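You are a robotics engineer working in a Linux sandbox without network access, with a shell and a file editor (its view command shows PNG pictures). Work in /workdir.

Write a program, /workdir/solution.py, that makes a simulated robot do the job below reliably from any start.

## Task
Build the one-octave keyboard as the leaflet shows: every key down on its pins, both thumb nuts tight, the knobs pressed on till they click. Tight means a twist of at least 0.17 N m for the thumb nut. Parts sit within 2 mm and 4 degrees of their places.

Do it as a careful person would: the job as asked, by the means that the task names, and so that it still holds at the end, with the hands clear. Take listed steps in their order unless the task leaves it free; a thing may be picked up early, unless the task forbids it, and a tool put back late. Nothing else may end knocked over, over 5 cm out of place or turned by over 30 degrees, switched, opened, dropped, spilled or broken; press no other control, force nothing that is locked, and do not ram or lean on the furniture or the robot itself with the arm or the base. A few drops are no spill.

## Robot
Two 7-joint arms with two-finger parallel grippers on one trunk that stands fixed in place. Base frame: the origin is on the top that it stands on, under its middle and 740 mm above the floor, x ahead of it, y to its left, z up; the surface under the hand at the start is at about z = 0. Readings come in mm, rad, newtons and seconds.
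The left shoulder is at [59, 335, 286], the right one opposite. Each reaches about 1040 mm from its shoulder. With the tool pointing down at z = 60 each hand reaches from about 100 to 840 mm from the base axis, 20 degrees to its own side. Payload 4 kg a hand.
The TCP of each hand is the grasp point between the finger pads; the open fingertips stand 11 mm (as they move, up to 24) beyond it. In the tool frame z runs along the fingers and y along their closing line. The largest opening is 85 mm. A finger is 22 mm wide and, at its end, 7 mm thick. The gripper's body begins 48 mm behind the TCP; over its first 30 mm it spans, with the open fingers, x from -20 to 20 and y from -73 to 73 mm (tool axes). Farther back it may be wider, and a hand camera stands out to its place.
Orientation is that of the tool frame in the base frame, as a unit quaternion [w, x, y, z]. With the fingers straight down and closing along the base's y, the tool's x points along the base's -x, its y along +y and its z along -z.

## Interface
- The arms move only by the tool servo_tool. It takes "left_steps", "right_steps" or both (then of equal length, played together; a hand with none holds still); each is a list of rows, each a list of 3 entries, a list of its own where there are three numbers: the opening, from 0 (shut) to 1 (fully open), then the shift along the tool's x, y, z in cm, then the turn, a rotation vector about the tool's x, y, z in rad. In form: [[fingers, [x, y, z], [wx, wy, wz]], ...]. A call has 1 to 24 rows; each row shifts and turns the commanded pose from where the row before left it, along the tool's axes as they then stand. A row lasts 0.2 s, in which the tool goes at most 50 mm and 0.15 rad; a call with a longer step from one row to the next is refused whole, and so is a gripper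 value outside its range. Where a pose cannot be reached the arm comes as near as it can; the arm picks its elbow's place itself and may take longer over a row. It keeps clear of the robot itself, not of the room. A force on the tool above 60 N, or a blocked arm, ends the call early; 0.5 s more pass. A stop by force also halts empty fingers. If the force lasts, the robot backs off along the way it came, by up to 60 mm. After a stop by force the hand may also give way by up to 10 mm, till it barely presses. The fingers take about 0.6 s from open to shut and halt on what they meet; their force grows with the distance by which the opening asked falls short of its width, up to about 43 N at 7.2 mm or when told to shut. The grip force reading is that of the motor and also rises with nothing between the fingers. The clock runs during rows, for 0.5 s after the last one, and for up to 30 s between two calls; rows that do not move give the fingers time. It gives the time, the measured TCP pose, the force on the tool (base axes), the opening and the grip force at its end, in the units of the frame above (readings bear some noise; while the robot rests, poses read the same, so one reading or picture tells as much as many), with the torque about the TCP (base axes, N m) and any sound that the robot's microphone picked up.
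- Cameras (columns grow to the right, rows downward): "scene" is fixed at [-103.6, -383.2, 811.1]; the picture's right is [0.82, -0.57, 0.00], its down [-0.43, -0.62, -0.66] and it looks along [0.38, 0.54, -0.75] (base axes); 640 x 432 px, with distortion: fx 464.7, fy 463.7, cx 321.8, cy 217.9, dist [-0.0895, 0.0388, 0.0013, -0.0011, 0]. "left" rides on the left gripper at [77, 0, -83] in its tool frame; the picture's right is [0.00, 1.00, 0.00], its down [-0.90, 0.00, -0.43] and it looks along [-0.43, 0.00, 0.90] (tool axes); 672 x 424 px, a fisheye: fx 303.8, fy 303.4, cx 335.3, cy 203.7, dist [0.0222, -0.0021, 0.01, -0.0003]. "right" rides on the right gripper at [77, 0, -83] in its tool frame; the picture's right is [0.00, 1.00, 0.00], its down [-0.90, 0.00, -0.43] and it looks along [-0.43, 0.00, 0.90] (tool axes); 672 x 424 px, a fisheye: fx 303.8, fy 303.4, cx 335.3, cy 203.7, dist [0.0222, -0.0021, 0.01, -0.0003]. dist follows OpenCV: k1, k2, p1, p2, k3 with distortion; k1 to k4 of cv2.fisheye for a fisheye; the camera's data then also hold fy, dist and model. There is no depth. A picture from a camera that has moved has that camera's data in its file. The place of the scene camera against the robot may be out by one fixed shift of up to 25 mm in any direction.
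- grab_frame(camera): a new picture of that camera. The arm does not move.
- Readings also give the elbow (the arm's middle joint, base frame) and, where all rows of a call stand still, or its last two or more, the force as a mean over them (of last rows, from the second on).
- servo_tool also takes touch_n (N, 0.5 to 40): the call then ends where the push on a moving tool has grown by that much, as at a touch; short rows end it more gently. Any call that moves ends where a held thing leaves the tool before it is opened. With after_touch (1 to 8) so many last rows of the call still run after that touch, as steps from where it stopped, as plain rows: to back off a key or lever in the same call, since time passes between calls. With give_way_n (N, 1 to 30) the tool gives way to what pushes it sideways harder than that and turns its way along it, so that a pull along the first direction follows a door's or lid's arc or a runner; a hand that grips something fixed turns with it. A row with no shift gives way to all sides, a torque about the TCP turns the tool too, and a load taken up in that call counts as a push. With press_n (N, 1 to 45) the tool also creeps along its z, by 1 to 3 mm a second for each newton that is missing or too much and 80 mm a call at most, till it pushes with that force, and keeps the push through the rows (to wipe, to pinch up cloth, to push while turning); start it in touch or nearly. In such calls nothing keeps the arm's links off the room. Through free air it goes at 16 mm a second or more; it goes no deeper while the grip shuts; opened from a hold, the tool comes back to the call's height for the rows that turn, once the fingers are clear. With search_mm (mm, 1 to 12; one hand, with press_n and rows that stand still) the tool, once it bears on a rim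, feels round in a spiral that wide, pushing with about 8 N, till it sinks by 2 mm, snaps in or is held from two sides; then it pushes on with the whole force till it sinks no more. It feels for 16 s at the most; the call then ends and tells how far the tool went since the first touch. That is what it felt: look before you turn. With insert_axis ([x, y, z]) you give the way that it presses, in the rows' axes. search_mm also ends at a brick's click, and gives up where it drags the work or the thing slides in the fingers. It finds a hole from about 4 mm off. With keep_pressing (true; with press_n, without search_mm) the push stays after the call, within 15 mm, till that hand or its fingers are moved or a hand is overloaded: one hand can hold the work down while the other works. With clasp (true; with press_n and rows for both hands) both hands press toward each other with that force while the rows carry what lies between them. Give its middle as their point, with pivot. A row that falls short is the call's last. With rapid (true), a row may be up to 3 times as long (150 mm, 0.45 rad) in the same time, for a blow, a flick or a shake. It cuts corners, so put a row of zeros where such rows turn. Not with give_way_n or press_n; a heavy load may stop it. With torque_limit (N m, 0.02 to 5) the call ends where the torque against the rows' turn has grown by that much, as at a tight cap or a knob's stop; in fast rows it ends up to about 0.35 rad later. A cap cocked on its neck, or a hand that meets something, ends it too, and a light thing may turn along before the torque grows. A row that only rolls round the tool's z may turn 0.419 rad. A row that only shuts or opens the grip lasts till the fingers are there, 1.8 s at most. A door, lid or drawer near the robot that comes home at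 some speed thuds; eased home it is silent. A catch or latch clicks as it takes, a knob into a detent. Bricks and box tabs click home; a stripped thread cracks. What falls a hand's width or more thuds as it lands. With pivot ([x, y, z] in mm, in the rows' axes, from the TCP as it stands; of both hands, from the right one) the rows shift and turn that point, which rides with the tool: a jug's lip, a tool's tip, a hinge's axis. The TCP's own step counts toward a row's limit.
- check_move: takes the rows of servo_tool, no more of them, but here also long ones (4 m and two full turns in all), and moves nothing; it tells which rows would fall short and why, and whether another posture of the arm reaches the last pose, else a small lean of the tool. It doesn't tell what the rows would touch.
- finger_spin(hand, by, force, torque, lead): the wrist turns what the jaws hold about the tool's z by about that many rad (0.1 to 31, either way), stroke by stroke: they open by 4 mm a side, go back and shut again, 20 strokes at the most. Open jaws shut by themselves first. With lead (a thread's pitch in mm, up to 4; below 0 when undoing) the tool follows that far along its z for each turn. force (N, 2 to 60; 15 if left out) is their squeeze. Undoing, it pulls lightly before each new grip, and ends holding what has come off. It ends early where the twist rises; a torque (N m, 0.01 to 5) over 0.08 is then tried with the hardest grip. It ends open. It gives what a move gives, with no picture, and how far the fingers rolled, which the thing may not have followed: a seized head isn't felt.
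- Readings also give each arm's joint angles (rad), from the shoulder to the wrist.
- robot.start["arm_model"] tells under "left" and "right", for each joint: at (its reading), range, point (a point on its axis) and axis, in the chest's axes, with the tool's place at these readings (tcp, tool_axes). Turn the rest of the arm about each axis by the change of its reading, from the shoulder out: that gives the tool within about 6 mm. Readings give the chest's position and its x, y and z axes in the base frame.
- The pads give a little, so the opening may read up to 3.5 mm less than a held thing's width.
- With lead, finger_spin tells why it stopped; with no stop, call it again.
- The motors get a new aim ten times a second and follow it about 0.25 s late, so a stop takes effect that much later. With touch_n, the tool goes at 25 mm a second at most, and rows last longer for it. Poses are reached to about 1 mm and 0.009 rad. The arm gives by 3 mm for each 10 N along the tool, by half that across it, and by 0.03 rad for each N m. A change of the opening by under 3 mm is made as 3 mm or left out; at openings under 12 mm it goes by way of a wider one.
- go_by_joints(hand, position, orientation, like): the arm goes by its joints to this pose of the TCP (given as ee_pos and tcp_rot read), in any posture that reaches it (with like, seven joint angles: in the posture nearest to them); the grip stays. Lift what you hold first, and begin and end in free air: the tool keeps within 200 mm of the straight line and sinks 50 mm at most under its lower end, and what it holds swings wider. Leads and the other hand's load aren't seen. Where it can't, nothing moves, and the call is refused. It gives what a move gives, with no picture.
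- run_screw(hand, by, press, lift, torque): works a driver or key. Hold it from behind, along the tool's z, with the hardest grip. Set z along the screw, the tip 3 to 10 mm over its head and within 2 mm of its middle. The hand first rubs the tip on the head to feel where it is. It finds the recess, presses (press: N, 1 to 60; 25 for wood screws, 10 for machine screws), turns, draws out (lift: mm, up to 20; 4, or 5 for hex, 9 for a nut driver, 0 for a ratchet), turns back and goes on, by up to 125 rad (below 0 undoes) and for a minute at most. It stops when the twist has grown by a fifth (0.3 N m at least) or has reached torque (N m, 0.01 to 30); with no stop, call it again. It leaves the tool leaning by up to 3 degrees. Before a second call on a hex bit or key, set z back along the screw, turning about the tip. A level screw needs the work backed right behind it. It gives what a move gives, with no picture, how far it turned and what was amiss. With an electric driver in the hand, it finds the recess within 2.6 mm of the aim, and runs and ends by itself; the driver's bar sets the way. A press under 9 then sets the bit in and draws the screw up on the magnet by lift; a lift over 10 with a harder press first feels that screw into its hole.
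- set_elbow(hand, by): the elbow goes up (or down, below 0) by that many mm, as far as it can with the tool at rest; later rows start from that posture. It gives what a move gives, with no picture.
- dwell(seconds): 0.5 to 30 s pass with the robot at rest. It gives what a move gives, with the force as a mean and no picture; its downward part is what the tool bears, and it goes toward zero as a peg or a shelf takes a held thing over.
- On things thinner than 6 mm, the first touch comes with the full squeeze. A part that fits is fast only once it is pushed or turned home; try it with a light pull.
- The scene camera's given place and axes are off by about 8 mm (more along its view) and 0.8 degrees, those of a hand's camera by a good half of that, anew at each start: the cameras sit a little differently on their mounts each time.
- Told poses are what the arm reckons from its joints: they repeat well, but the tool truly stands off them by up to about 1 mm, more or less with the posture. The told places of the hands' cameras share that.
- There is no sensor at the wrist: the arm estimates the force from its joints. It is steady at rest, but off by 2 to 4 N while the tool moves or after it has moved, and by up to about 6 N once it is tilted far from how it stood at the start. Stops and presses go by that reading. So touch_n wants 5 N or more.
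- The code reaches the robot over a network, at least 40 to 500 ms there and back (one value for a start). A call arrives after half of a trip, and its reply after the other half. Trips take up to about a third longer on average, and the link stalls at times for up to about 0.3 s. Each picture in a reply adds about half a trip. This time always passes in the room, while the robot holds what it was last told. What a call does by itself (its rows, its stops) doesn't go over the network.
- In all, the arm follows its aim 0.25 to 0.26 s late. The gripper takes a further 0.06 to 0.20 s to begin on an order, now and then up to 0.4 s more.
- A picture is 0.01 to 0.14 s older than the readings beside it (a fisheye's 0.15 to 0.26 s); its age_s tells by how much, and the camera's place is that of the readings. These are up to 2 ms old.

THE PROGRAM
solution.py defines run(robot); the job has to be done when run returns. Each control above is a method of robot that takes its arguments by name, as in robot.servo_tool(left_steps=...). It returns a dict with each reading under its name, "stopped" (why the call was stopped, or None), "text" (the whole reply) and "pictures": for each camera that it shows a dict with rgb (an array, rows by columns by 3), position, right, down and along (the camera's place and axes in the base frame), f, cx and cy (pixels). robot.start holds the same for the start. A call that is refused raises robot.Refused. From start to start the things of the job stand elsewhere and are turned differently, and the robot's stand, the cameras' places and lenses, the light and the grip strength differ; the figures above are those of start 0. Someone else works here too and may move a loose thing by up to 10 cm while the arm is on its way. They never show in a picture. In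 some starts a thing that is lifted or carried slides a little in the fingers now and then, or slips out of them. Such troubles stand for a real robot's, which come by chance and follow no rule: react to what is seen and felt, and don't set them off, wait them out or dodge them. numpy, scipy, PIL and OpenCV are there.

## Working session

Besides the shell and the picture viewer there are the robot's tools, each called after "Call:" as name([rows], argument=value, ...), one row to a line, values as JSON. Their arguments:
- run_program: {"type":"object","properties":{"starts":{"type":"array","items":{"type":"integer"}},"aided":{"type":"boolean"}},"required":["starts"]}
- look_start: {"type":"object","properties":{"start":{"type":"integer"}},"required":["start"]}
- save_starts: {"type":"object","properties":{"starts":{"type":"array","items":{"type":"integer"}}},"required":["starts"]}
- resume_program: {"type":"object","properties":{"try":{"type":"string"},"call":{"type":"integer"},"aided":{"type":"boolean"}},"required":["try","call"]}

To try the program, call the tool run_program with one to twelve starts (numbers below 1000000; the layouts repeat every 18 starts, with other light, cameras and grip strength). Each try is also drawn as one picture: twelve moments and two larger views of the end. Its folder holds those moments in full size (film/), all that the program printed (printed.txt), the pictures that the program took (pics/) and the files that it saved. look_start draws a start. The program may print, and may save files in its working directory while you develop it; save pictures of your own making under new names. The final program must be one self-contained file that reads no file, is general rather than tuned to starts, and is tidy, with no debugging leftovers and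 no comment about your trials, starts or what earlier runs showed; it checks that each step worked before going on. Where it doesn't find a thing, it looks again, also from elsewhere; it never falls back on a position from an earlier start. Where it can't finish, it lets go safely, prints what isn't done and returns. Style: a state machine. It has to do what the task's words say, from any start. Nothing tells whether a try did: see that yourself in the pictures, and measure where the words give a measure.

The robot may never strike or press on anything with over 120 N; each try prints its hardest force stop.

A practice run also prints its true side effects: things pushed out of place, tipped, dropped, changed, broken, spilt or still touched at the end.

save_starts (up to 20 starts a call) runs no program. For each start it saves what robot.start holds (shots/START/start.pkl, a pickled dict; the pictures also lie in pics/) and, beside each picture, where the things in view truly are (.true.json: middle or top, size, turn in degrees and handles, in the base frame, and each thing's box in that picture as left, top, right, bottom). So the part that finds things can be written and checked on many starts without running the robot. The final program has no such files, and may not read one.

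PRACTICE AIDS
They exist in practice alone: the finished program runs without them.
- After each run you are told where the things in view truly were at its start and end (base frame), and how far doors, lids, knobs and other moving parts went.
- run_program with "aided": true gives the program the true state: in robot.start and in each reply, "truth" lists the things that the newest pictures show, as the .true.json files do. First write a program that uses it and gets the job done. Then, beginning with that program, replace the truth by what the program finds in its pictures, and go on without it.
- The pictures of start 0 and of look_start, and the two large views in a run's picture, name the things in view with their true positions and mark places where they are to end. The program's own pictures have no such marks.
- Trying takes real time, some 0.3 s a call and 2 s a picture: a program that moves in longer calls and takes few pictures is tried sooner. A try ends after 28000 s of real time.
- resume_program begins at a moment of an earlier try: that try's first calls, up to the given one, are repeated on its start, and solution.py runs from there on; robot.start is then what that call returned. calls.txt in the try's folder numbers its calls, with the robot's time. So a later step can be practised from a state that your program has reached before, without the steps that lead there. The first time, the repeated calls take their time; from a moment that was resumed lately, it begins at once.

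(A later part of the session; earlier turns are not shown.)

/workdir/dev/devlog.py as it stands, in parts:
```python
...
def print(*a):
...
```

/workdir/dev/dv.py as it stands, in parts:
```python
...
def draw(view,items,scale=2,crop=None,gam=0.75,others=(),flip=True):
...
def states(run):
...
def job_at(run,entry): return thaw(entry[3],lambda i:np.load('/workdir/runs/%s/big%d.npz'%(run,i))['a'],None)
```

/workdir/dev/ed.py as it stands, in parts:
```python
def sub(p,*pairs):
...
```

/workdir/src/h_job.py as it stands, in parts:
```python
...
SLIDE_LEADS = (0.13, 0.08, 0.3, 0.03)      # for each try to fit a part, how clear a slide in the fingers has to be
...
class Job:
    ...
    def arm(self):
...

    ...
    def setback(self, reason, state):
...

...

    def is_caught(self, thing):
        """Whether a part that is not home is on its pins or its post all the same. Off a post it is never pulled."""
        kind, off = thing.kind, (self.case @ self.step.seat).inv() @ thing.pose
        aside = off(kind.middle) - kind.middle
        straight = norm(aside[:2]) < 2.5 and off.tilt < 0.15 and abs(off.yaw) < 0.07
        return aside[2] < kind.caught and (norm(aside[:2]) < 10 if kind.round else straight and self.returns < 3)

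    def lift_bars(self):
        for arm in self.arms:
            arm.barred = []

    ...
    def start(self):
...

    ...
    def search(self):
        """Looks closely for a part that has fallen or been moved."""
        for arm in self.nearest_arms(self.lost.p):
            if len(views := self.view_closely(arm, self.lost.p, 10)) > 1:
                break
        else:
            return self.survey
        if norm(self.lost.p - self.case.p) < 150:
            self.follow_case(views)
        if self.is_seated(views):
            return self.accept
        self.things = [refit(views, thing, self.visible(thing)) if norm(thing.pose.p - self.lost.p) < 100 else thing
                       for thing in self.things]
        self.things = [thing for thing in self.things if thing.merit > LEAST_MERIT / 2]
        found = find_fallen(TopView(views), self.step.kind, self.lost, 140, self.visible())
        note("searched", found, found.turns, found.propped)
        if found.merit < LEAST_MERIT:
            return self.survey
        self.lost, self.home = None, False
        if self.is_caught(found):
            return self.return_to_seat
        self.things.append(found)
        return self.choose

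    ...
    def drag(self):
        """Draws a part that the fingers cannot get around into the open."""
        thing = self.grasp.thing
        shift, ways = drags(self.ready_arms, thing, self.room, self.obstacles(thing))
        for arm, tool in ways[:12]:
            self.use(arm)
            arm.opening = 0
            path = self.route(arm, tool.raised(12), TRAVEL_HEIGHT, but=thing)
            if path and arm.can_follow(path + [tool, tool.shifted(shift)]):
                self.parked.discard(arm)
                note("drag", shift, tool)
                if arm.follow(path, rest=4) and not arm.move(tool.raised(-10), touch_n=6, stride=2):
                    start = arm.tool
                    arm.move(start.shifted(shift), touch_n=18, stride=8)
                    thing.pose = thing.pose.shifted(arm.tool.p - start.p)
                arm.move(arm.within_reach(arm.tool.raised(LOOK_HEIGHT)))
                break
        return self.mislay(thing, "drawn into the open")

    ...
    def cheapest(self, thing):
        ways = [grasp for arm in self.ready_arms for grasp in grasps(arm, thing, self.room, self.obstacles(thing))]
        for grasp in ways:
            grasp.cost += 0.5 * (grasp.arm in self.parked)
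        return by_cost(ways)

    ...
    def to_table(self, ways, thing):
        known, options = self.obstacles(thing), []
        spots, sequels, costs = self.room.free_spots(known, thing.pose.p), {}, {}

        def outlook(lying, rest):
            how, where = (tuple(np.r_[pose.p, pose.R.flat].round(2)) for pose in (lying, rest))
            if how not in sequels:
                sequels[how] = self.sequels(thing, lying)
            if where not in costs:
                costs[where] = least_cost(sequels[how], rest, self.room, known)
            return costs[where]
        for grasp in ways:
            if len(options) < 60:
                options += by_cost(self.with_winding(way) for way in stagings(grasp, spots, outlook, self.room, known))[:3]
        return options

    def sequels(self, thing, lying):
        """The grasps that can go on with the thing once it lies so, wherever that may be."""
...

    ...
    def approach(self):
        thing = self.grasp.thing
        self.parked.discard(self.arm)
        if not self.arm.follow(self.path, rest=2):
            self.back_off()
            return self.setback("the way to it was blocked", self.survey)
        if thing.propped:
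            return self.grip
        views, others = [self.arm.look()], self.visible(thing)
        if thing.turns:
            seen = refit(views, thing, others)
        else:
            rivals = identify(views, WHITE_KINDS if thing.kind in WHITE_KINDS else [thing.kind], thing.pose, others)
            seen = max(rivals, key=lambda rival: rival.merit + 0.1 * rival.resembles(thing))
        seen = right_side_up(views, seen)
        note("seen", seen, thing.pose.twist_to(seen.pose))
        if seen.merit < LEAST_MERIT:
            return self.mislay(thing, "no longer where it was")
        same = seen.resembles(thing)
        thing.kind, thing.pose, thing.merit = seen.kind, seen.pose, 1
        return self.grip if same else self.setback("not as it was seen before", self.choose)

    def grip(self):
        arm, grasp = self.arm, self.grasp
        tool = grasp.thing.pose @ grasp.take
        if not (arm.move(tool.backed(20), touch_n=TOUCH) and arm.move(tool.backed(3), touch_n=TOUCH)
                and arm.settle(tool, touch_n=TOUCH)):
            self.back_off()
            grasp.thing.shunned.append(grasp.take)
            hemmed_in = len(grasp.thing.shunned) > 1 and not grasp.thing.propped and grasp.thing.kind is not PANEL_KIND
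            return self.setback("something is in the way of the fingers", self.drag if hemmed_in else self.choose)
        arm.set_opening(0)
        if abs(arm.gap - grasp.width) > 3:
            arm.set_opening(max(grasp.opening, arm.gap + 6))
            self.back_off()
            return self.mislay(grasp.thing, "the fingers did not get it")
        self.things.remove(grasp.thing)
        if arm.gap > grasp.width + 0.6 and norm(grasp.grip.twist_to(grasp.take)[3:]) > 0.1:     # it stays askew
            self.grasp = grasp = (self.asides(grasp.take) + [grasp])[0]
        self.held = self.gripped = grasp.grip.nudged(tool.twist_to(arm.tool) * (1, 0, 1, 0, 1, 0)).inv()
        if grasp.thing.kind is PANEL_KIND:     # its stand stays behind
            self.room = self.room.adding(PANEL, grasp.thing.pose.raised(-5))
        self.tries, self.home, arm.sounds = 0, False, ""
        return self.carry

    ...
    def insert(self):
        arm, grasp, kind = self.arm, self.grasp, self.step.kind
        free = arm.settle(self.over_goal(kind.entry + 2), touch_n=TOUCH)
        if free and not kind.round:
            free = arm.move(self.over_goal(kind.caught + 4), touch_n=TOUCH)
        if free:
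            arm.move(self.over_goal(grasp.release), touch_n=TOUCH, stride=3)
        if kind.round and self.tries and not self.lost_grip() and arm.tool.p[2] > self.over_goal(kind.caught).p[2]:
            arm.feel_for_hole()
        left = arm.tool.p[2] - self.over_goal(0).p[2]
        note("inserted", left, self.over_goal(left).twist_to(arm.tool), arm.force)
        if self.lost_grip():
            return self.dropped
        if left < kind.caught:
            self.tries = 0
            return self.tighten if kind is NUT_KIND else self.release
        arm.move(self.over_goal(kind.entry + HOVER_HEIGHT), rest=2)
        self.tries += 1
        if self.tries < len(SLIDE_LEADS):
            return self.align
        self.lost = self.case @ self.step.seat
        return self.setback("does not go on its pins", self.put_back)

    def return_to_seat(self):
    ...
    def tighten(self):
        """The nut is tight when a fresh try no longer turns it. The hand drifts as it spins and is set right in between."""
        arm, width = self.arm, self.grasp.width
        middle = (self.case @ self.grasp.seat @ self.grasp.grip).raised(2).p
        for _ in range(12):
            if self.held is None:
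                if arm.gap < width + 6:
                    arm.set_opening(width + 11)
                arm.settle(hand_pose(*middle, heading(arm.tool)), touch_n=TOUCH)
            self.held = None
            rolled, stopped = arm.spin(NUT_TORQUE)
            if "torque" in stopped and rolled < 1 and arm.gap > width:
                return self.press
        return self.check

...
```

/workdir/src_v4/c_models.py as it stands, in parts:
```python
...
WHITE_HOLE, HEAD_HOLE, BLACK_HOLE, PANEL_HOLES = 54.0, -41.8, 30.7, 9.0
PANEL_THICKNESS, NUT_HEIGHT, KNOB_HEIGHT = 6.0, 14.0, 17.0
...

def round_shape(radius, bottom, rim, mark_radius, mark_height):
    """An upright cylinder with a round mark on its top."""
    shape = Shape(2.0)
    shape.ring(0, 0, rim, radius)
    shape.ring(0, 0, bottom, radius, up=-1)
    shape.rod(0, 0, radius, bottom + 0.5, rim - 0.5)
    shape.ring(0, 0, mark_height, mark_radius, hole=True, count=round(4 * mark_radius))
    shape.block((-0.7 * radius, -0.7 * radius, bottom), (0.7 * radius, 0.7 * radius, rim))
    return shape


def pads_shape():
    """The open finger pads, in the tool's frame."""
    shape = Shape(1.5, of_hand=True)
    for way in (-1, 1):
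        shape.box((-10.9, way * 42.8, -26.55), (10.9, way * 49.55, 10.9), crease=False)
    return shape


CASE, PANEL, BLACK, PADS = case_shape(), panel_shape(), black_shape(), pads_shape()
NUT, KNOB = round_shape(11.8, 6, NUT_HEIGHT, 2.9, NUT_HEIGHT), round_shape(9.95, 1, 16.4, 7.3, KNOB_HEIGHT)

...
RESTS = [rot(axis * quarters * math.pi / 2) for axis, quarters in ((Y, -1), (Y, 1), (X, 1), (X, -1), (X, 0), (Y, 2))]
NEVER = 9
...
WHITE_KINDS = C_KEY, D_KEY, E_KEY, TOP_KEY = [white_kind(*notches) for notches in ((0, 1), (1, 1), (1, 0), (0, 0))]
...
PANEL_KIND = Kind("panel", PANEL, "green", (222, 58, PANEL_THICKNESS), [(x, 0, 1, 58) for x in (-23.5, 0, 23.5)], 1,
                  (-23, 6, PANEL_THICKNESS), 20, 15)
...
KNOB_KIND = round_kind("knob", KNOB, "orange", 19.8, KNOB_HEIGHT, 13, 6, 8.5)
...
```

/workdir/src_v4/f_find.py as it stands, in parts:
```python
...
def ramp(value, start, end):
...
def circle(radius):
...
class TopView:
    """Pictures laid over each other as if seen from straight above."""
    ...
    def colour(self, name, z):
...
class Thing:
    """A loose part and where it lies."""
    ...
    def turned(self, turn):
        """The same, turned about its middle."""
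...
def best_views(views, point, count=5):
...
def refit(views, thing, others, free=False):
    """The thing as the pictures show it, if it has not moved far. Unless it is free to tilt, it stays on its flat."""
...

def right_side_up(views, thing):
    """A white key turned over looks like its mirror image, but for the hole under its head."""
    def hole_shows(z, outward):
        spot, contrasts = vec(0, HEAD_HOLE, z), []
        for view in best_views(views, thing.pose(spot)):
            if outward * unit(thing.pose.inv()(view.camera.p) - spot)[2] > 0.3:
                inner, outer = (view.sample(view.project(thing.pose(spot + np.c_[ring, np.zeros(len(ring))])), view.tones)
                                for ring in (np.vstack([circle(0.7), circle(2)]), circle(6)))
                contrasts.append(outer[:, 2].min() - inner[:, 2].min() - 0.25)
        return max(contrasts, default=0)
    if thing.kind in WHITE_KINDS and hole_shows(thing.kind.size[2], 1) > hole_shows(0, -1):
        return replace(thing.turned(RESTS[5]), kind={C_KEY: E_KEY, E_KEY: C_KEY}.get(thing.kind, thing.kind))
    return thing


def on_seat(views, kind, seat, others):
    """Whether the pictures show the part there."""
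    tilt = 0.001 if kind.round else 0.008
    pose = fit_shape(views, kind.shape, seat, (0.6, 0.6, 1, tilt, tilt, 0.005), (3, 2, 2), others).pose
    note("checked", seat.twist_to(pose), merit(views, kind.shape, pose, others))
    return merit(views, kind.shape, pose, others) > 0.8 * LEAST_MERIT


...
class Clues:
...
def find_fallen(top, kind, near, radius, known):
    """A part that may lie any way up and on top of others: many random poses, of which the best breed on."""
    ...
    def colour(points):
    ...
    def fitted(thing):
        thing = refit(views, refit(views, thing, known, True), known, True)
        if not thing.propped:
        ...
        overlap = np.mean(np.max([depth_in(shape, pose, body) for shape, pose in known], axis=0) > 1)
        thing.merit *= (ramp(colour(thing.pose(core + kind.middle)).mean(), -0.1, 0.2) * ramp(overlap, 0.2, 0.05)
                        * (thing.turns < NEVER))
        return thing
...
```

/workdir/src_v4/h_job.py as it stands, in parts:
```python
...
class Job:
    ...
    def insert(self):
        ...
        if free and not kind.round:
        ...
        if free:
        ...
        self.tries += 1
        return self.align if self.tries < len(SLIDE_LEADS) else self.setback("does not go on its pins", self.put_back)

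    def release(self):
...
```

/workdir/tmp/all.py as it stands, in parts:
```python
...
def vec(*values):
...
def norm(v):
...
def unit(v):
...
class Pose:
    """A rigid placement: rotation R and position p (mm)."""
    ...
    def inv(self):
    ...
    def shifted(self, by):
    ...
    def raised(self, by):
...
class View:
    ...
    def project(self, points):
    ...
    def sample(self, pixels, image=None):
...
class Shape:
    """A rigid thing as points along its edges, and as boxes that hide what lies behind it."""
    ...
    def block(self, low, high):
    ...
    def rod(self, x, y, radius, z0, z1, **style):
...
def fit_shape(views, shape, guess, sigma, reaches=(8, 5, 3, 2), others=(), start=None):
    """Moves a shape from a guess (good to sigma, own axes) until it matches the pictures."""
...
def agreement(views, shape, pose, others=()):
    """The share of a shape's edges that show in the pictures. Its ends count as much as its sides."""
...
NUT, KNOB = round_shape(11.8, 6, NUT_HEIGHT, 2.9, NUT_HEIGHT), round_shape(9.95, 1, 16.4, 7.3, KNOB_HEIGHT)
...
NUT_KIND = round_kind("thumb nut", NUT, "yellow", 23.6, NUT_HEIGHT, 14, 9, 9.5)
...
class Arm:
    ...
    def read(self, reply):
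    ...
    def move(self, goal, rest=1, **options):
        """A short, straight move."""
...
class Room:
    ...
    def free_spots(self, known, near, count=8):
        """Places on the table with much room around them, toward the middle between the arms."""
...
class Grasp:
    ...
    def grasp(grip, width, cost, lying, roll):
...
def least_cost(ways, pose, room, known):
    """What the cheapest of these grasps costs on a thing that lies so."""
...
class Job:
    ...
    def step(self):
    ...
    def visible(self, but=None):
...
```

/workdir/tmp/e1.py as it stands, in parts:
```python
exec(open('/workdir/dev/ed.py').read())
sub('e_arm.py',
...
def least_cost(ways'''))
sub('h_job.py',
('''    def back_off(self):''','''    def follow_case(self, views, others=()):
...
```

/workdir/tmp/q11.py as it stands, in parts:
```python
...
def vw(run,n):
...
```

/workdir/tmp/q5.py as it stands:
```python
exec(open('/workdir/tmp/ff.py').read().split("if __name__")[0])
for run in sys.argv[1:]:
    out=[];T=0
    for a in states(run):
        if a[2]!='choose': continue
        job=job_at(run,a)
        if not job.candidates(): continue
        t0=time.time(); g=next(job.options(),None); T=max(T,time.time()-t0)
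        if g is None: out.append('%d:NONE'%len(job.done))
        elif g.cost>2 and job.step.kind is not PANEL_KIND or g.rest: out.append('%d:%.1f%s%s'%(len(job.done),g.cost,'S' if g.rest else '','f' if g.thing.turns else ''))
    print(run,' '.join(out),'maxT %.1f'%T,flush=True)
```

View /workdir/tmp/a.png

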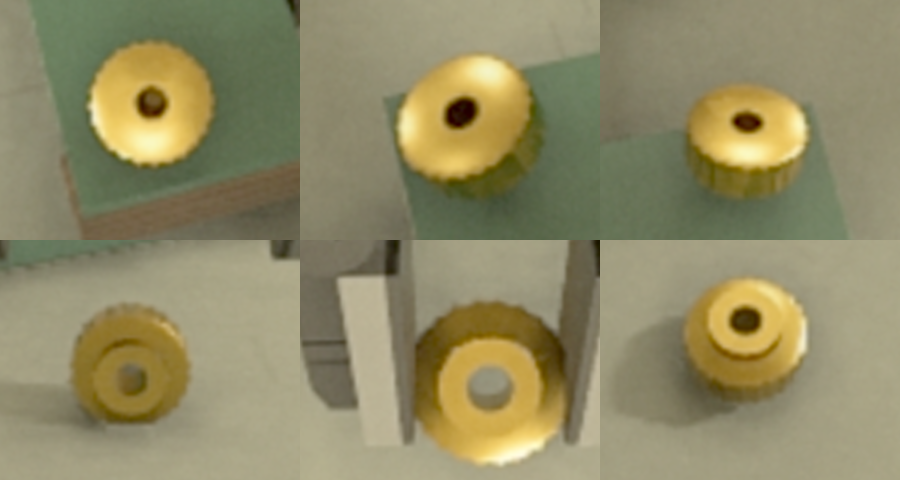

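```bash
cd /workdir && sed -n '/    def ring/,/^def find_edges/p' src/b_vision.py; sed -n '/    def tones/,/    def bend/p' src/b_vision.py; grep -n -A9 "^COLOURS" src/f_find.py; python tmp/c1.py 018_start9 376,224,10 104 105 && cp tmp/a.png tmp/a1.png; python tmp/c1.py 018_start9 305,-21,52 100 101 102; cp tmp/a.png tmp/a2.png; W=200 dev/brief.sh 018_start5 | grep -A4 "level knob: it slipped" | cut -c1-150; python tmp/c1.py 018_start9 344,158,10 106 107 ;python -c "
import cv2,numpy as np;cv2.imwrite('tmp/a.png',np.hstack([cv2.imread(f)[150:350,600*i+200:600*i+400] for f,n in (('tmp/a2.png',3),('tmp/a1.png',2),('tmp/a.png',1)) for i in range(n)]))"
```

```text
    def ring(self, x, y, z, radius, up=1, hole=False, count=32, **style):
        angles = (np.arange(count) + 0.5) * 2 * math.pi / count
        out = np.c_[np.cos(angles), np.sin(angles), np.zeros(count)]
        self.add((x, y, z) + radius * out, np.cross((0, 0, 1), out), (0, 0, up), (0, 0, up) if hole else out, **style)

    def joined(self, other, shift):
        shape = Shape()
        shape.edges = np.vstack([self.edges, other.edges + np.r_[shift, np.zeros(13)]])
        shape.blocks = np.concatenate([self.blocks, other.blocks + shift])
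        return shape

    def outline(self, eye):
        """The edge points that show from the eye (own frame), their directions and their rows."""
        rows = self.edges
        points, along, face_a, face_b = rows[:, 0:3], rows[:, 3:6], rows[:, 6:9], rows[:, 9:12]
        radius, crease, side = rows[:, 12], rows[:, 13] > 0, rows[:, 15]
        sight = unit(eye - points)
        facing_a, facing_b = (face_a * sight).sum(1), (face_b * sight).sum(1)
        across = unit(np.cross(along, sight))
        sign = np.where(side != 0, side, np.sign((across * (face_a + face_b)).sum(1)))
        points = points + across * (sign * radius)[:, None]
        shows = (side != 0) | (facing_a * facing_b < 0) | (crease & (facing_a > 0.12) & (facing_b > 0.12))
        shows &= abs((along * sight).sum(1)) < 0.95
        index = np.flatnonzero(shows)
        index = index[~blocked(points[index], eye, self.blocks, 0.25)]
        return points[index], along[index], index


def find_edges(view, pixels, normals, colours, reach):
    def tones(self):
        """For each pixel: how red, how blue and how bright it is (logarithms), and whether it shows the room."""
        height, width = self.image.shape[:2]
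        pixels = np.stack(np.meshgrid(np.arange(2, width, 4), np.arange(2, height, 4)), -1).reshape(-1, 2)
        clear = self.inside(pixels) & ~self.behind_hand(self.camera.p + 400 * self.rays(pixels))
        clear = cv2.erode(clear.reshape(-1, len(range(2, width, 4))).astype(np.float32), np.ones((3, 3)))
        red, green, blue = cv2.split(np.log(self.image + 6))
        return cv2.merge([red - green, blue - green, (red + green + blue) / 3, cv2.resize(clear, (width, height))])

    def bend(self, angle):
45:COLOURS = {
46-    "white": lambda r, b, l: ramp(l, 0.12, 0.4) * ramp(np.hypot(r, b), 0.5, 0.3),
47-    "black": lambda r, b, l: ramp(l, -0.25, -1.2) * ramp(np.hypot(r, b), 0.4, 0.2),
48-    "green": lambda r, b, l: ramp(r, -0.08, -0.22) * ramp(b, 0.3, 0.1),
49-    "red": lambda r, b, l: ramp(r, 0.3, 0.6) * ramp(b, -0.5, -0.3),
50-    "yellow": lambda r, b, l: ramp(b, -0.3, -0.7) * ramp(r, 0.65, 0.45),
51-    "orange": lambda r, b, l: ramp(r, 0.15, 0.45) * ramp(b, 0.0, -0.3),
52-}
53-
54-
!! level knob: it slipped from the fingers
== search (18 done)
@v111 @v112 @v113  >> case [-0.28 -0.12 0.34 -0.54 -0.09 1.27] 0.79 3637
 >> searched <knob [403.33 -74.58 57. ] yaw 88.0 up [-0.22 -0.98 0.04] m0.48> 1 True
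 >> chosen level knob left <knob [403.33 -74.58 57. ] yaw 88.0 up [-0.22 -0.98 0.04] m0.48> grip [ -4. -16. 9.] lean [ 0. -0.04] open 34 rel 0 cost 11
```

View /workdir/tmp/a.png

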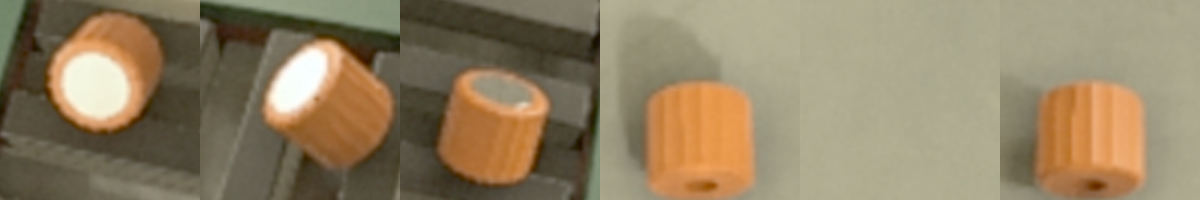

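```bash
cd /workdir && cat > tmp/e2.py <<'E'
exec(open('/workdir/dev/ed.py').read())
sub('c_models.py',
(('def round_shape(','def pads_shape'),'''def round_shape(radius, bottom, rim, height, top_marks, bottom_marks):
    """An upright cylinder with round marks of these radii on its ends."""
    shape = Shape(2.0)
    shape.ring(0, 0, rim, radius)
    shape.ring(0, 0, bottom, radius, up=-1)
    shape.rod(0, 0, radius, bottom + 0.5, rim - 0.5)
    for z, up, marks in ((height, 1, top_marks), (0, -1, bottom_marks)):
        for mark in marks:
            shape.ring(0, 0, z, mark, up, hole=True, count=round(4 * mark))
    shape.block((-0.7 * radius, -0.7 * radius, bottom), (0.7 * radius, 0.7 * radius, rim))
    return shape


'''),
('NUT, KNOB = round_shape(11.8, 6, NUT_HEIGHT, 2.9, NUT_HEIGHT), round_shape(9.95, 1, 16.4, 7.3, KNOB_HEIGHT)',
'''NUT = round_shape(11.8, 6, NUT_HEIGHT, NUT_HEIGHT, [2.9], [2.9, 7.3])
KNOB = round_shape(9.95, 1, 16.4, KNOB_HEIGHT, [7.3], [3.1])'''))
sub('f_find.py',
(('def right_side_up(','def on_seat'),'''def right_side_up(views, thing):
    """Some parts have the same outline when turned over, and only a mark tells which face is which.

    A white key, which then looks like its mirror image, has a hole under its head. A knob has a bare metal cap.
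    """
    kind = thing.kind

    def top_shows(z, outward):
        spot, votes = vec(0, 0 if kind.round else HEAD_HOLE, z), []
        for view in best_views(views, thing.pose(spot)):
            if outward * unit(thing.pose.inv()(view.camera.p) - spot)[2] > 0.3:
                inner, outer = (view.sample(view.project(thing.pose(spot + np.c_[ring, np.zeros(len(ring))])), view.tones)
                                for ring in (np.vstack([circle(0.7), circle(2)]), circle(5 if kind.round else 6)))
                votes.append(np.median(outer[:, 0]) - 0.3 if kind.round else outer[:, 2].min() - inner[:, 2].min() - 0.25)
        return -(np.median(votes) if kind.round else max(votes)) if votes else 0
    if kind in WHITE_KINDS + [KNOB_KIND] and top_shows(0, -1) > top_shows(kind.size[2], 1):
        return replace(thing.turned(RESTS[5]), kind={C_KEY: E_KEY, E_KEY: C_KEY}.get(kind, kind))
    return thing


'''))
E
python tmp/e2.py; cat > tmp/q12.py <<'E'
exec(open('/workdir/tmp/q11.py').read().split('for run in')[0])
def one(run,a):
    job=job_at(run,a); k=job.step.kind
    v=[vw(run,a[1]+i) for i in range(3)]; t0=time.time()
    f=find_fallen(TopView(v),k,job.lost,140,job.visible())
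    g=refit(v,refit(v,f.turned(RESTS[5]),job.visible(),True),job.visible(),True)
    return 'v%d %s %s up %s m%.2f (flip %.2f)'%(a[1],k.name,f.pose.p.round(),f.pose.R[2].round(2),f.merit,g.merit)
for run in sys.argv[1:]:
    S=states(run); n=0
    for a,b in zip(S,S[1:]):
        if a[2]=='search' and b[1]-a[1]==3 and job_at(run,a).step.kind.round and n<4:
            n+=1; print(run[4:],one(run,a),flush=True)
E
python tmp/q12.py 018_start29 018_start9 018_start5 > tmp/o1 & python tmp/q12.py 018_start13 018_start0 018_start12 018_start2 017_start29; wait; cat tmp/o1; sed -i 's/out.append(.v%d%s%d %.2f\/%.2f%s.%(a\[1\],t.kind.name\[0\],t.turns,\*m,/x=refit(v,t,others); out.append("v%d%s%d %.2f\/%.2f%s%s"%(a[1],t.kind.name[0],t.turns,*m," FLIP"*(right_side_up(v,x) is not x),/' tmp/q11.py; python tmp/q11.py 018_start29 018_start9 018_start5 018_start13 > tmp/o1 & python tmp/q11.py 018_start2 018_start0 017_start29 017_start22 017_start3; wait; cat tmp/o1
```

```text
start13 v111 thumb nut [273. -59.  59.] up [ 1.   -0.08  0.03] m0.39 (flip 0.29)
start13 v120 knob [ 319. -127.   35.] up [-0.82  0.53 -0.22] m0.53 (flip 0.49)
start0 v123 thumb nut [ 439. -152.   -0.] up [0. 0. 1.] m0.63 (flip 0.33)
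start0 v138 knob [331. -60.   1.] up [-0.  0.  1.] m0.68 (flip 0.45)
start12 v114 thumb nut [344. -66.  53.] up [-0.02  0.01  1.  ] m0.64 (flip 0.29)
start12 v125 knob [345. -17.  50.] up [ 0.01 -0.    1.  ] m0.71 (flip 0.53)
start2 v131 knob [ 486. -587.    0.] up [0. 0. 1.] m0.71 (flip 0.47)
start29 v117 thumb nut [245. 127.  -0.] up [0. 0. 1.] m0.67 (flip 0.47)
start29 v124 thumb nut [ 507. -279.   -4.] up [-0.  0.  1.] m0.61 (flip 0.58)
start29 v229 thumb nut [173. 167.  11.] up [ 0.99 -0.15  0.  ] m0.32 (flip 0.28)
start29 v244 knob [329. -22.  47.] up [-0.   -0.01  1.  ] m0.80 (flip 0.58)
start29 v91 thumb nut [159.   8.  56.] up [-0.1  -0.37  0.92] m0.76 (flip 0.45)
start29 v101 thumb nut [159.   8.  43.] up [ 0.04 -0.    1.  ] m0.59 (flip 0.51)
start29 v105 thumb nut [159.   9.  63.] up [ 0.02 -0.   -1.  ] m0.59 (flip 0.58)
start29 v109 thumb nut [159.   8.  63.] up [-0.01  0.02 -1.  ] m0.56 (flip 0.54)
start9 v82 thumb nut [ 483. -408.   16.] up [-0.  0. -1.] m0.59 (flip 0.54)
start9 v91 thumb nut [  33. -215.   13.] up [0.98 0.22 0.01] m0.38 (flip 0.28)
start9 v100 knob [317. -24.  46.] up [-0.22 -0.62  0.75] m0.57 (flip 0.45)
start5 v85 thumb nut [ 477. -104.    0.] up [-0.02  0.1   0.99] m0.67 (flip 0.29)
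start5 v90 thumb nut [ 479. -106.   -0.] up [ 0. -0.  1.] m0.61 (flip 0.33)
start5 v98 knob [352. -27.  45.] up [-0.01  0.02  1.  ] m0.70 (flip 0.48)
start5 v104 knob [216.   3.   6.] up [0.01 0.61 0.8 ] m0.31 (flip 0.11)
018_start2 v105t0 0.64/0.22; v119t0 0.67/0.19; v121t0 0.68/0.38; v124k0 0.65/0.44; v127k0 0.71/0.55; v130k0 0.74/0.55; v134k0 0.71/0.54
018_start0 v122t0 0.67/0.26; v126t0 0.63/0.14; v130t0 0.69/0.25; v133k0 0.70/0.50; v136k0 0.71/0.54; v137k0 0.75/0.54; v141k0 0.68/0.47; v144k0 0.69/0.52
017_start29 v116t0 0.69/0.20; v120t0 0.69/0.31; v123t0 0.73/0.24; v127t2 0.29/0.21; v232t1 0.33/0.08; v234t0 0.67/0.26; v237k0 0.77/0.58; v240k0 0.75/0.49; v243k0 0.81/0.58
017_start22 v79t0 0.61/0.15; v82t0 0.69/0.27; v87k0 0.74/0.53; v91k0 0.76/0.42; v94k0 0.75/0.54; v97k0 0.76/0.55
017_start3 v63t0 0.65/0.21; v66t0 0.65/0.20; v69k0 0.79/0.61; v72k0 0.76/0.56; v76k0 0.72/0.47
018_start29 v90t0 0.66/0.20; v95t1 0.57/0.63 <<<; v97t0 0.34/0.50 <<<
018_start9 v81t0 0.65/0.31; v85t2 0.51/0.45; v87t0 0.56/0.19; v90t1 0.49/0.30; v94t1 0.59/0.36; v96t0 0.65/0.22; v99k0 0.74/0.51; v104k1 0.43/0.60 FLIP <<<; v106k1 0.34/0.51 FLIP <<<; v108k1 0.39/0.49 FLIP <<<; v110k1 0.43/0.61 FLIP <<<; v112k1 0.40/0.54 FLIP <<<
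018_start5 v81t0 0.66/0.19; v84t0 0.68/0.23; v88t0 0.56/0.16; v89t0 0.75/0.26; v94t0 0.66/0.30; v97k0 0.73/0.51; v103k0 0.73/0.48; v107k0 0.76/0.56; v110k0 0.68/0.46; v115k1 0.38/0.37 <<<; v117k0 0.70/0.50
018_start13 v106t0 0.69/0.23; v110t0 0.60/0.13; v115t0 0.69/0.37; v119k0 0.74/0.48
```

```bash
cd /workdir && cat > tmp/q13.py <<'E'
exec(open('/workdir/tmp/q11.py').read().split('for run in')[0])
cases=[('018_start29',101,(159.3,8.2,62.8)),('017_start29',124,(507,-279.3,15)),('018_start9',82,(483,-408,16))]
ims=[]
for run,n,p in cases:
    v=[vw(run,n+i) for i in range(3)]
    pose=fit_shape(v,round_shape(11.8,6,14,14,[2.9],[]),Pose(p,RESTS[5]),(2,2,2,.002,.002,.002),(4,3,2)).pose
    T=[]
    for r,z in product(np.arange(6,8.6,.25),np.arange(-2,4,.5)):
        s=Shape(2.); s.ring(0,0,z,r,-1,hole=True,count=28); T.append((round(agreement(v,s,pose),2),r,z))
    print(pose.p,sorted(T)[-4:])
    ims.append(np.hstack([draw(x,[(NUT,pose)],5,(pose(NUT_KIND.middle),260,260),.8) for x in v]))
cv2.imwrite('tmp/a.png',np.vstack(ims))
E
python tmp/q13.py
```

```text
[159.403   8.215  62.893] [(np.float64(0.74), np.float64(6.75), np.float64(1.5)), (np.float64(0.76), np.float64(7.0), np.float64(1.0)), (np.float64(0.76), np.float64(7.0), np.float64(2.0)), (np.float64(0.77), np.float64(7.0), np.float64(1.5))]
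[ 507.013 -279.314   15.254] [(np.float64(0.65), np.float64(7.0), np.float64(1.5)), (np.float64(0.66), np.float64(7.0), np.float64(1.0)), (np.float64(0.67), np.float64(7.0), np.float64(0.5)), (np.float64(0.67), np.float64(7.25), np.float64(1.0))]
[ 483.071 -408.205   14.839] [(np.float64(0.69), np.float64(7.25), np.float64(1.0)), (np.float64(0.7), np.float64(7.0), np.float64(0.0)), (np.float64(0.72), np.float64(7.0), np.float64(0.5)), (np.float64(0.72), np.float64(7.25), np.float64(0.5))]
```

View /workdir/tmp/a.png

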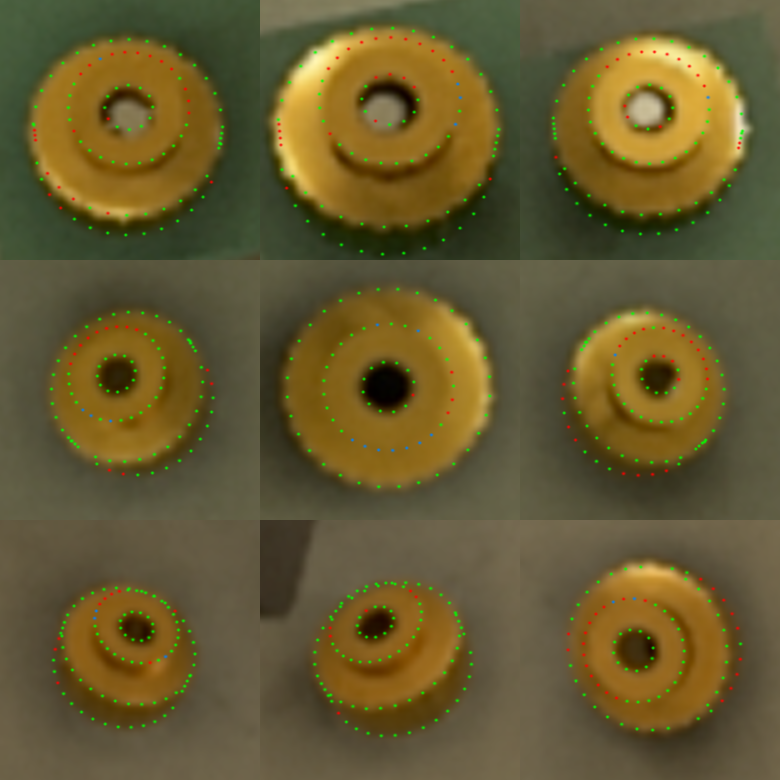

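```bash
cd /workdir && cat > tmp/e3.py <<'E'
exec(open('/workdir/dev/ed.py').read())
sub('c_models.py',
(('def round_shape(','def pads_shape'),'''def round_shape(radius, bottom, rim, marks):
    """An upright cylinder with round marks on its ends, each given by its height and radius."""
    shape = Shape(2.0)
    shape.ring(0, 0, rim, radius)
    shape.ring(0, 0, bottom, radius, up=-1)
    shape.rod(0, 0, radius, bottom + 0.5, rim - 0.5)
    for z, mark in marks:
        shape.ring(0, 0, z, mark, 1 if z > bottom else -1, hole=True, count=round(4 * mark))
    shape.block((-0.7 * radius, -0.7 * radius, bottom), (0.7 * radius, 0.7 * radius, rim))
    return shape


'''),
('NUT_HEIGHT, NUT_HEIGHT, [2.9], [2.9, 7.3])','NUT_HEIGHT, [(NUT_HEIGHT, 2.9), (1, 2.9), (1, 7.0)])'),
('16.4, KNOB_HEIGHT, [7.3], [3.1])','16.4, [(KNOB_HEIGHT, 7.3), (0, 3.1)])'))
sub('f_find.py',
('''        thing.merit *= (ramp(colour(thing.pose(core + kind.middle)).mean(), -0.1, 0.2) * ramp(overlap, 0.2, 0.05)
                        * (thing.turns < NEVER))''',
'''        sunk = norm(thing.level * kind.size) / 2 - thing.pose(kind.middle)[2]
        thing.merit *= (ramp(colour(thing.pose(core + kind.middle)).mean(), -0.1, 0.2) * ramp(overlap, 0.2, 0.05)
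                        * (1 - 0.3 * ramp(sunk, 2, 4)) * (thing.turns < NEVER))'''))
sub('h_job.py',
(('    def is_caught(','    def lift_bars'),'''    def is_caught(self, thing):
        """Whether a part is on its pins or its post, where it may yet be brought home."""
        kind, off = thing.kind, (self.case @ self.step.seat).inv() @ thing.pose
        aside = off(kind.middle) - kind.middle
        straight = norm(aside[:2]) < 2.5 and off.tilt < 0.15 and abs(off.yaw) < 0.07
        return (aside[2] < kind.caught and (norm(aside[:2]) < 10 if kind.round else straight)
                and self.returns < (1 if thing.turns else 2))

'''),
('''        self.lost, self.home = None, False
        if self.is_caught(found):
            return self.return_to_seat
''','''        felt, self.lost, self.home = self.home, None, False
        if self.is_caught(found):
            return self.accept if felt and found.kind.round else self.return_to_seat
'''),
('''                    start = arm.tool
                    arm.move(start.shifted(shift), touch_n=18, stride=8)
''','''                    arm.move(start := arm.tool.raised(-2))
                    arm.move(start.shifted(shift), touch_n=18, stride=8)
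'''),
('''            hemmed_in = len(grasp.thing.shunned) > 1 and not grasp.thing.propped and grasp.thing.kind is not PANEL_KIND
''','''            hemmed_in = len(grasp.thing.shunned) > 1
'''),
('''        if self.tries < len(SLIDE_LEADS):
            return self.align
        self.lost = self.case @ self.step.seat
        return self.setback("does not go on its pins", self.put_back)
''','''        return self.align if self.tries < len(SLIDE_LEADS) else self.setback("does not go on its pins", self.put_back)
'''),
('for _ in range(12):\n            if self.held is None','for _ in range(9):\n            if self.held is None'),
(('''        def outlook(lying, rest):''','''        for grasp in ways:
            if len(options) < 60'''),
'''        seating = min((way.cost for way in self.sequels(thing, Pose())), default=0)

        def outlook(lying, rest):
            """A move that does not turn the part gets dearer with every setback, so that it is not made over and over."""
            how, where = (tuple(np.r_[pose.p, pose.R.flat].round(2)) for pose in (lying, rest))
            if how not in sequels:
                sequels[how] = self.sequels(thing, lying)
            if where not in costs:
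                turns = Thing(thing.kind, lying).turns
                costs[where] = (least_cost(sequels[how], rest, self.room, known) + seating * (turns > 0)
                                + 1.5 * self.setbacks * (turns == thing.turns))
            return costs[where]
'''),
('''        spots, sequels, costs = self.room.free_spots(known, thing.pose.p), {}, {}

''','''        spots, sequels, costs = self.room.free_spots(known, thing.pose.p), {}, {}
'''),
('''        seen = right_side_up(views, seen)
''','''        if thing.kind is NUT_KIND:
            over = refit(views, refit(views, thing.turned(RESTS[5]), others), others)
            seen = over if over.merit > seen.merit + 0.05 else seen
        seen = right_side_up(views, seen)
'''))
E
python tmp/e3.py; python tmp/q12.py 018_start29 018_start9 > tmp/o1 & python tmp/q12.py 018_start13 017_start29 017_start22 015_start0; wait; cat tmp/o1;  python tmp/q11.py 018_start29 018_start9 017_start29 | sed 's/v[0-9]*k[^;]*;\?//g'; python tmp/q5.py 018_start9 018_start2
```

```text
start13 v111 thumb nut [274. -60.  59.] up [-0.99  0.14  0.02] m0.41 (flip 0.23)
start13 v120 knob [ 319. -127.   35.] up [-0.82  0.53 -0.22] m0.53 (flip 0.49)
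start29 v117 thumb nut [245. 127.  -0.] up [ 0. -0.  1.] m0.68 (flip 0.43)
start29 v124 thumb nut [ 507. -279.   15.] up [-0.  0. -1.] m0.64 (flip 0.60)
start29 v229 thumb nut [174. 166.  10.] up [-0.97  0.23  0.  ] m0.41 (flip 0.25)
start29 v244 knob [329. -22.  47.] up [-0.   -0.01  1.  ] m0.80 (flip 0.58)
start22 v83 thumb nut [ 401. -115.   53.] up [-0.01 -0.    1.  ] m0.68 (flip 0.32)
start22 v88 knob [ 471. -239.    1.] up [0. 0. 1.] m0.75 (flip 0.53)
start0 v84 thumb nut [ 501. -313.   59.] up [-0.98  0.03  0.18] m0.20 (flip 0.16)
start0 v91 thumb nut [138. -68.  -0.] up [0. 0. 1.] m0.66 (flip 0.32)
start0 v180 thumb nut [ 526. -370.   18.] up [ 0.41  0.72 -0.56] m0.42 (flip 0.33)
start0 v184 thumb nut [ 527. -370.   18.] up [-0.8  -0.1  -0.59] m0.49 (flip 0.35)
start29 v91 thumb nut [159.   8.  56.] up [-0.31  0.23  0.92] m0.76 (flip 0.49)
start29 v101 thumb nut [159.   8.  63.] up [-0.01 -0.03 -1.  ] m0.59 (flip 0.53)
start29 v105 thumb nut [159.   8.  63.] up [-0.02  0.01 -1.  ] m0.61 (flip 0.58)
start29 v109 thumb nut [159.   8.  63.] up [-0.02 -0.   -1.  ] m0.58 (flip 0.56)
start9 v82 thumb nut [ 483. -408.   15.] up [ 0.  0. -1.] m0.60 (flip 0.56)
start9 v91 thumb nut [  53. -213.   12.] up [-0.99 -0.13 -0.01] m0.35 (flip 0.30)
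start9 v100 knob [317. -24.  46.] up [-0.22 -0.62  0.75] m0.57 (flip 0.45)
018_start29 v90t0 0.66/0.20; v95t1 0.57/0.68 <<<; v97t0 0.34/0.55 <<<
018_start9 v81t0 0.65/0.27; v85t2 0.67/0.45; v87t0 0.56/0.11; v90t1 0.49/0.36; v94t1 0.59/0.33; v96t0 0.65/0.14;      
017_start29 v116t0 0.69/0.18; v120t0 0.69/0.23; v123t0 0.73/0.24; v127t2 0.52/0.21; v232t1 0.33/0.24; v234t0 0.67/0.27;   
018_start9 4:13.5Sf 4:6.6Sf 5:3.2 14:12.4 14:27.5Sf 14:19.6Sf 15:19.7Sf 15:23.2Sf 15:19.3Sf 15:19.8Sf 15:23.7Sf 15:12.5 16:11.3 16:32.3Sf 16:26.8Sf 16:19.4Sf 16:19.4Sf 16:19.4Sf 16:19.4Sf 16:19.4Sf 16:19.4Sf 16:19.4Sf 16:19.4Sf 16:19.4Sf 16:19.4Sf 16:19.4Sf 16:19.4Sf 16:19.4Sf 16:19.4Sf maxT 11.4
018_start2 2:2.1 3:3.1 4:6.3S 4:2.1 5:6.5S 5:2.7 6:6.7 9:2.6 10:4.3 10:5.4 10:6.3 11:6.9S 11:2.4 12:3.8 15:5.3S maxT 6.1
```

```bash
cd /workdir && ls && wc -l src/*.py && cat dev/build.sh && cat dev/mkdrop.py
```

```text
dev
pics
runs
shots
solution.py
src
src_old1
src_v1
src_v2
src_v3
src_v4
start0
tmp
tools_montage.py
    82 src/a_geom.py
   292 src/b_vision.py
   206 src/c_models.py
    22 src/d_calib.py
   206 src/e_arm.py
   429 src/f_find.py
   276 src/g_plan.py
   640 src/h_job.py
  2153 total
#!/bin/bash
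cd /workdir; cat src/*.py dev/persist.py dev/devlog.py "$@" > solution.py; python -c "import ast;ast.parse(open('solution.py').read())"; python -m pyflakes solution.py 2>/dev/null | grep -v redefinition | head
# usage: mkdrop.py SHARE [starts without the hook] -> tmp/drop.py
import sys,pickle
keys=[tuple(round(v) for v in pickle.load(open('/workdir/shots/%s/start.pkl'%s,'rb'))['left_ee_pos']) for s in sys.argv[2:]]
open('/workdir/tmp/drop.py','w').write('''
# dev: drop some parts on the way
_rng = None; _dropped = set(); _carry = Job.carry
def carry(self):
    global _rng
    _rng = _rng or np.random.default_rng(int(abs(self.case.p[0]) * 1000))
    fresh = self.step not in _dropped; _dropped.add(self.step)
    if not fresh or _rng.random() > %s * (0.6 if self.step.kind in WHITE_KINDS else 1.2): return _carry(self)
    arm = self.arm; follow = arm.follow
    def cut(path, rest=0, stride=49.5, **o):
        del arm.follow
        k = int(_rng.integers(2, len(path) + 1)); follow(path[:k]); t = arm.tool
        if self.step.kind is not PANEL_KIND and _rng.random() < 0.5:
            t = arm.tool.raised(10); follow([t, Pose(t.p, rot(unit(_rng.normal(size=3) * (1, 1, 0)) * _rng.uniform(0.2, 0.6)) @ t.R)])
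        log('!! HOOK drops at', desc(arm.tool @ self.held))
        arm.set_opening(self.grasp.width + 20); arm.set_opening(0); follow([t]); return False
    arm.follow = cut
    try: return _carry(self)
    finally: arm.__dict__.pop('follow', None)
def run(robot):
    if not any(norm(vec(*robot.start['left_ee_pos']) - k) < 2 for k in %r): Job.carry = carry
    _run(_Spy(robot))
'''%(sys.argv[1],keys))
print(keys)
```

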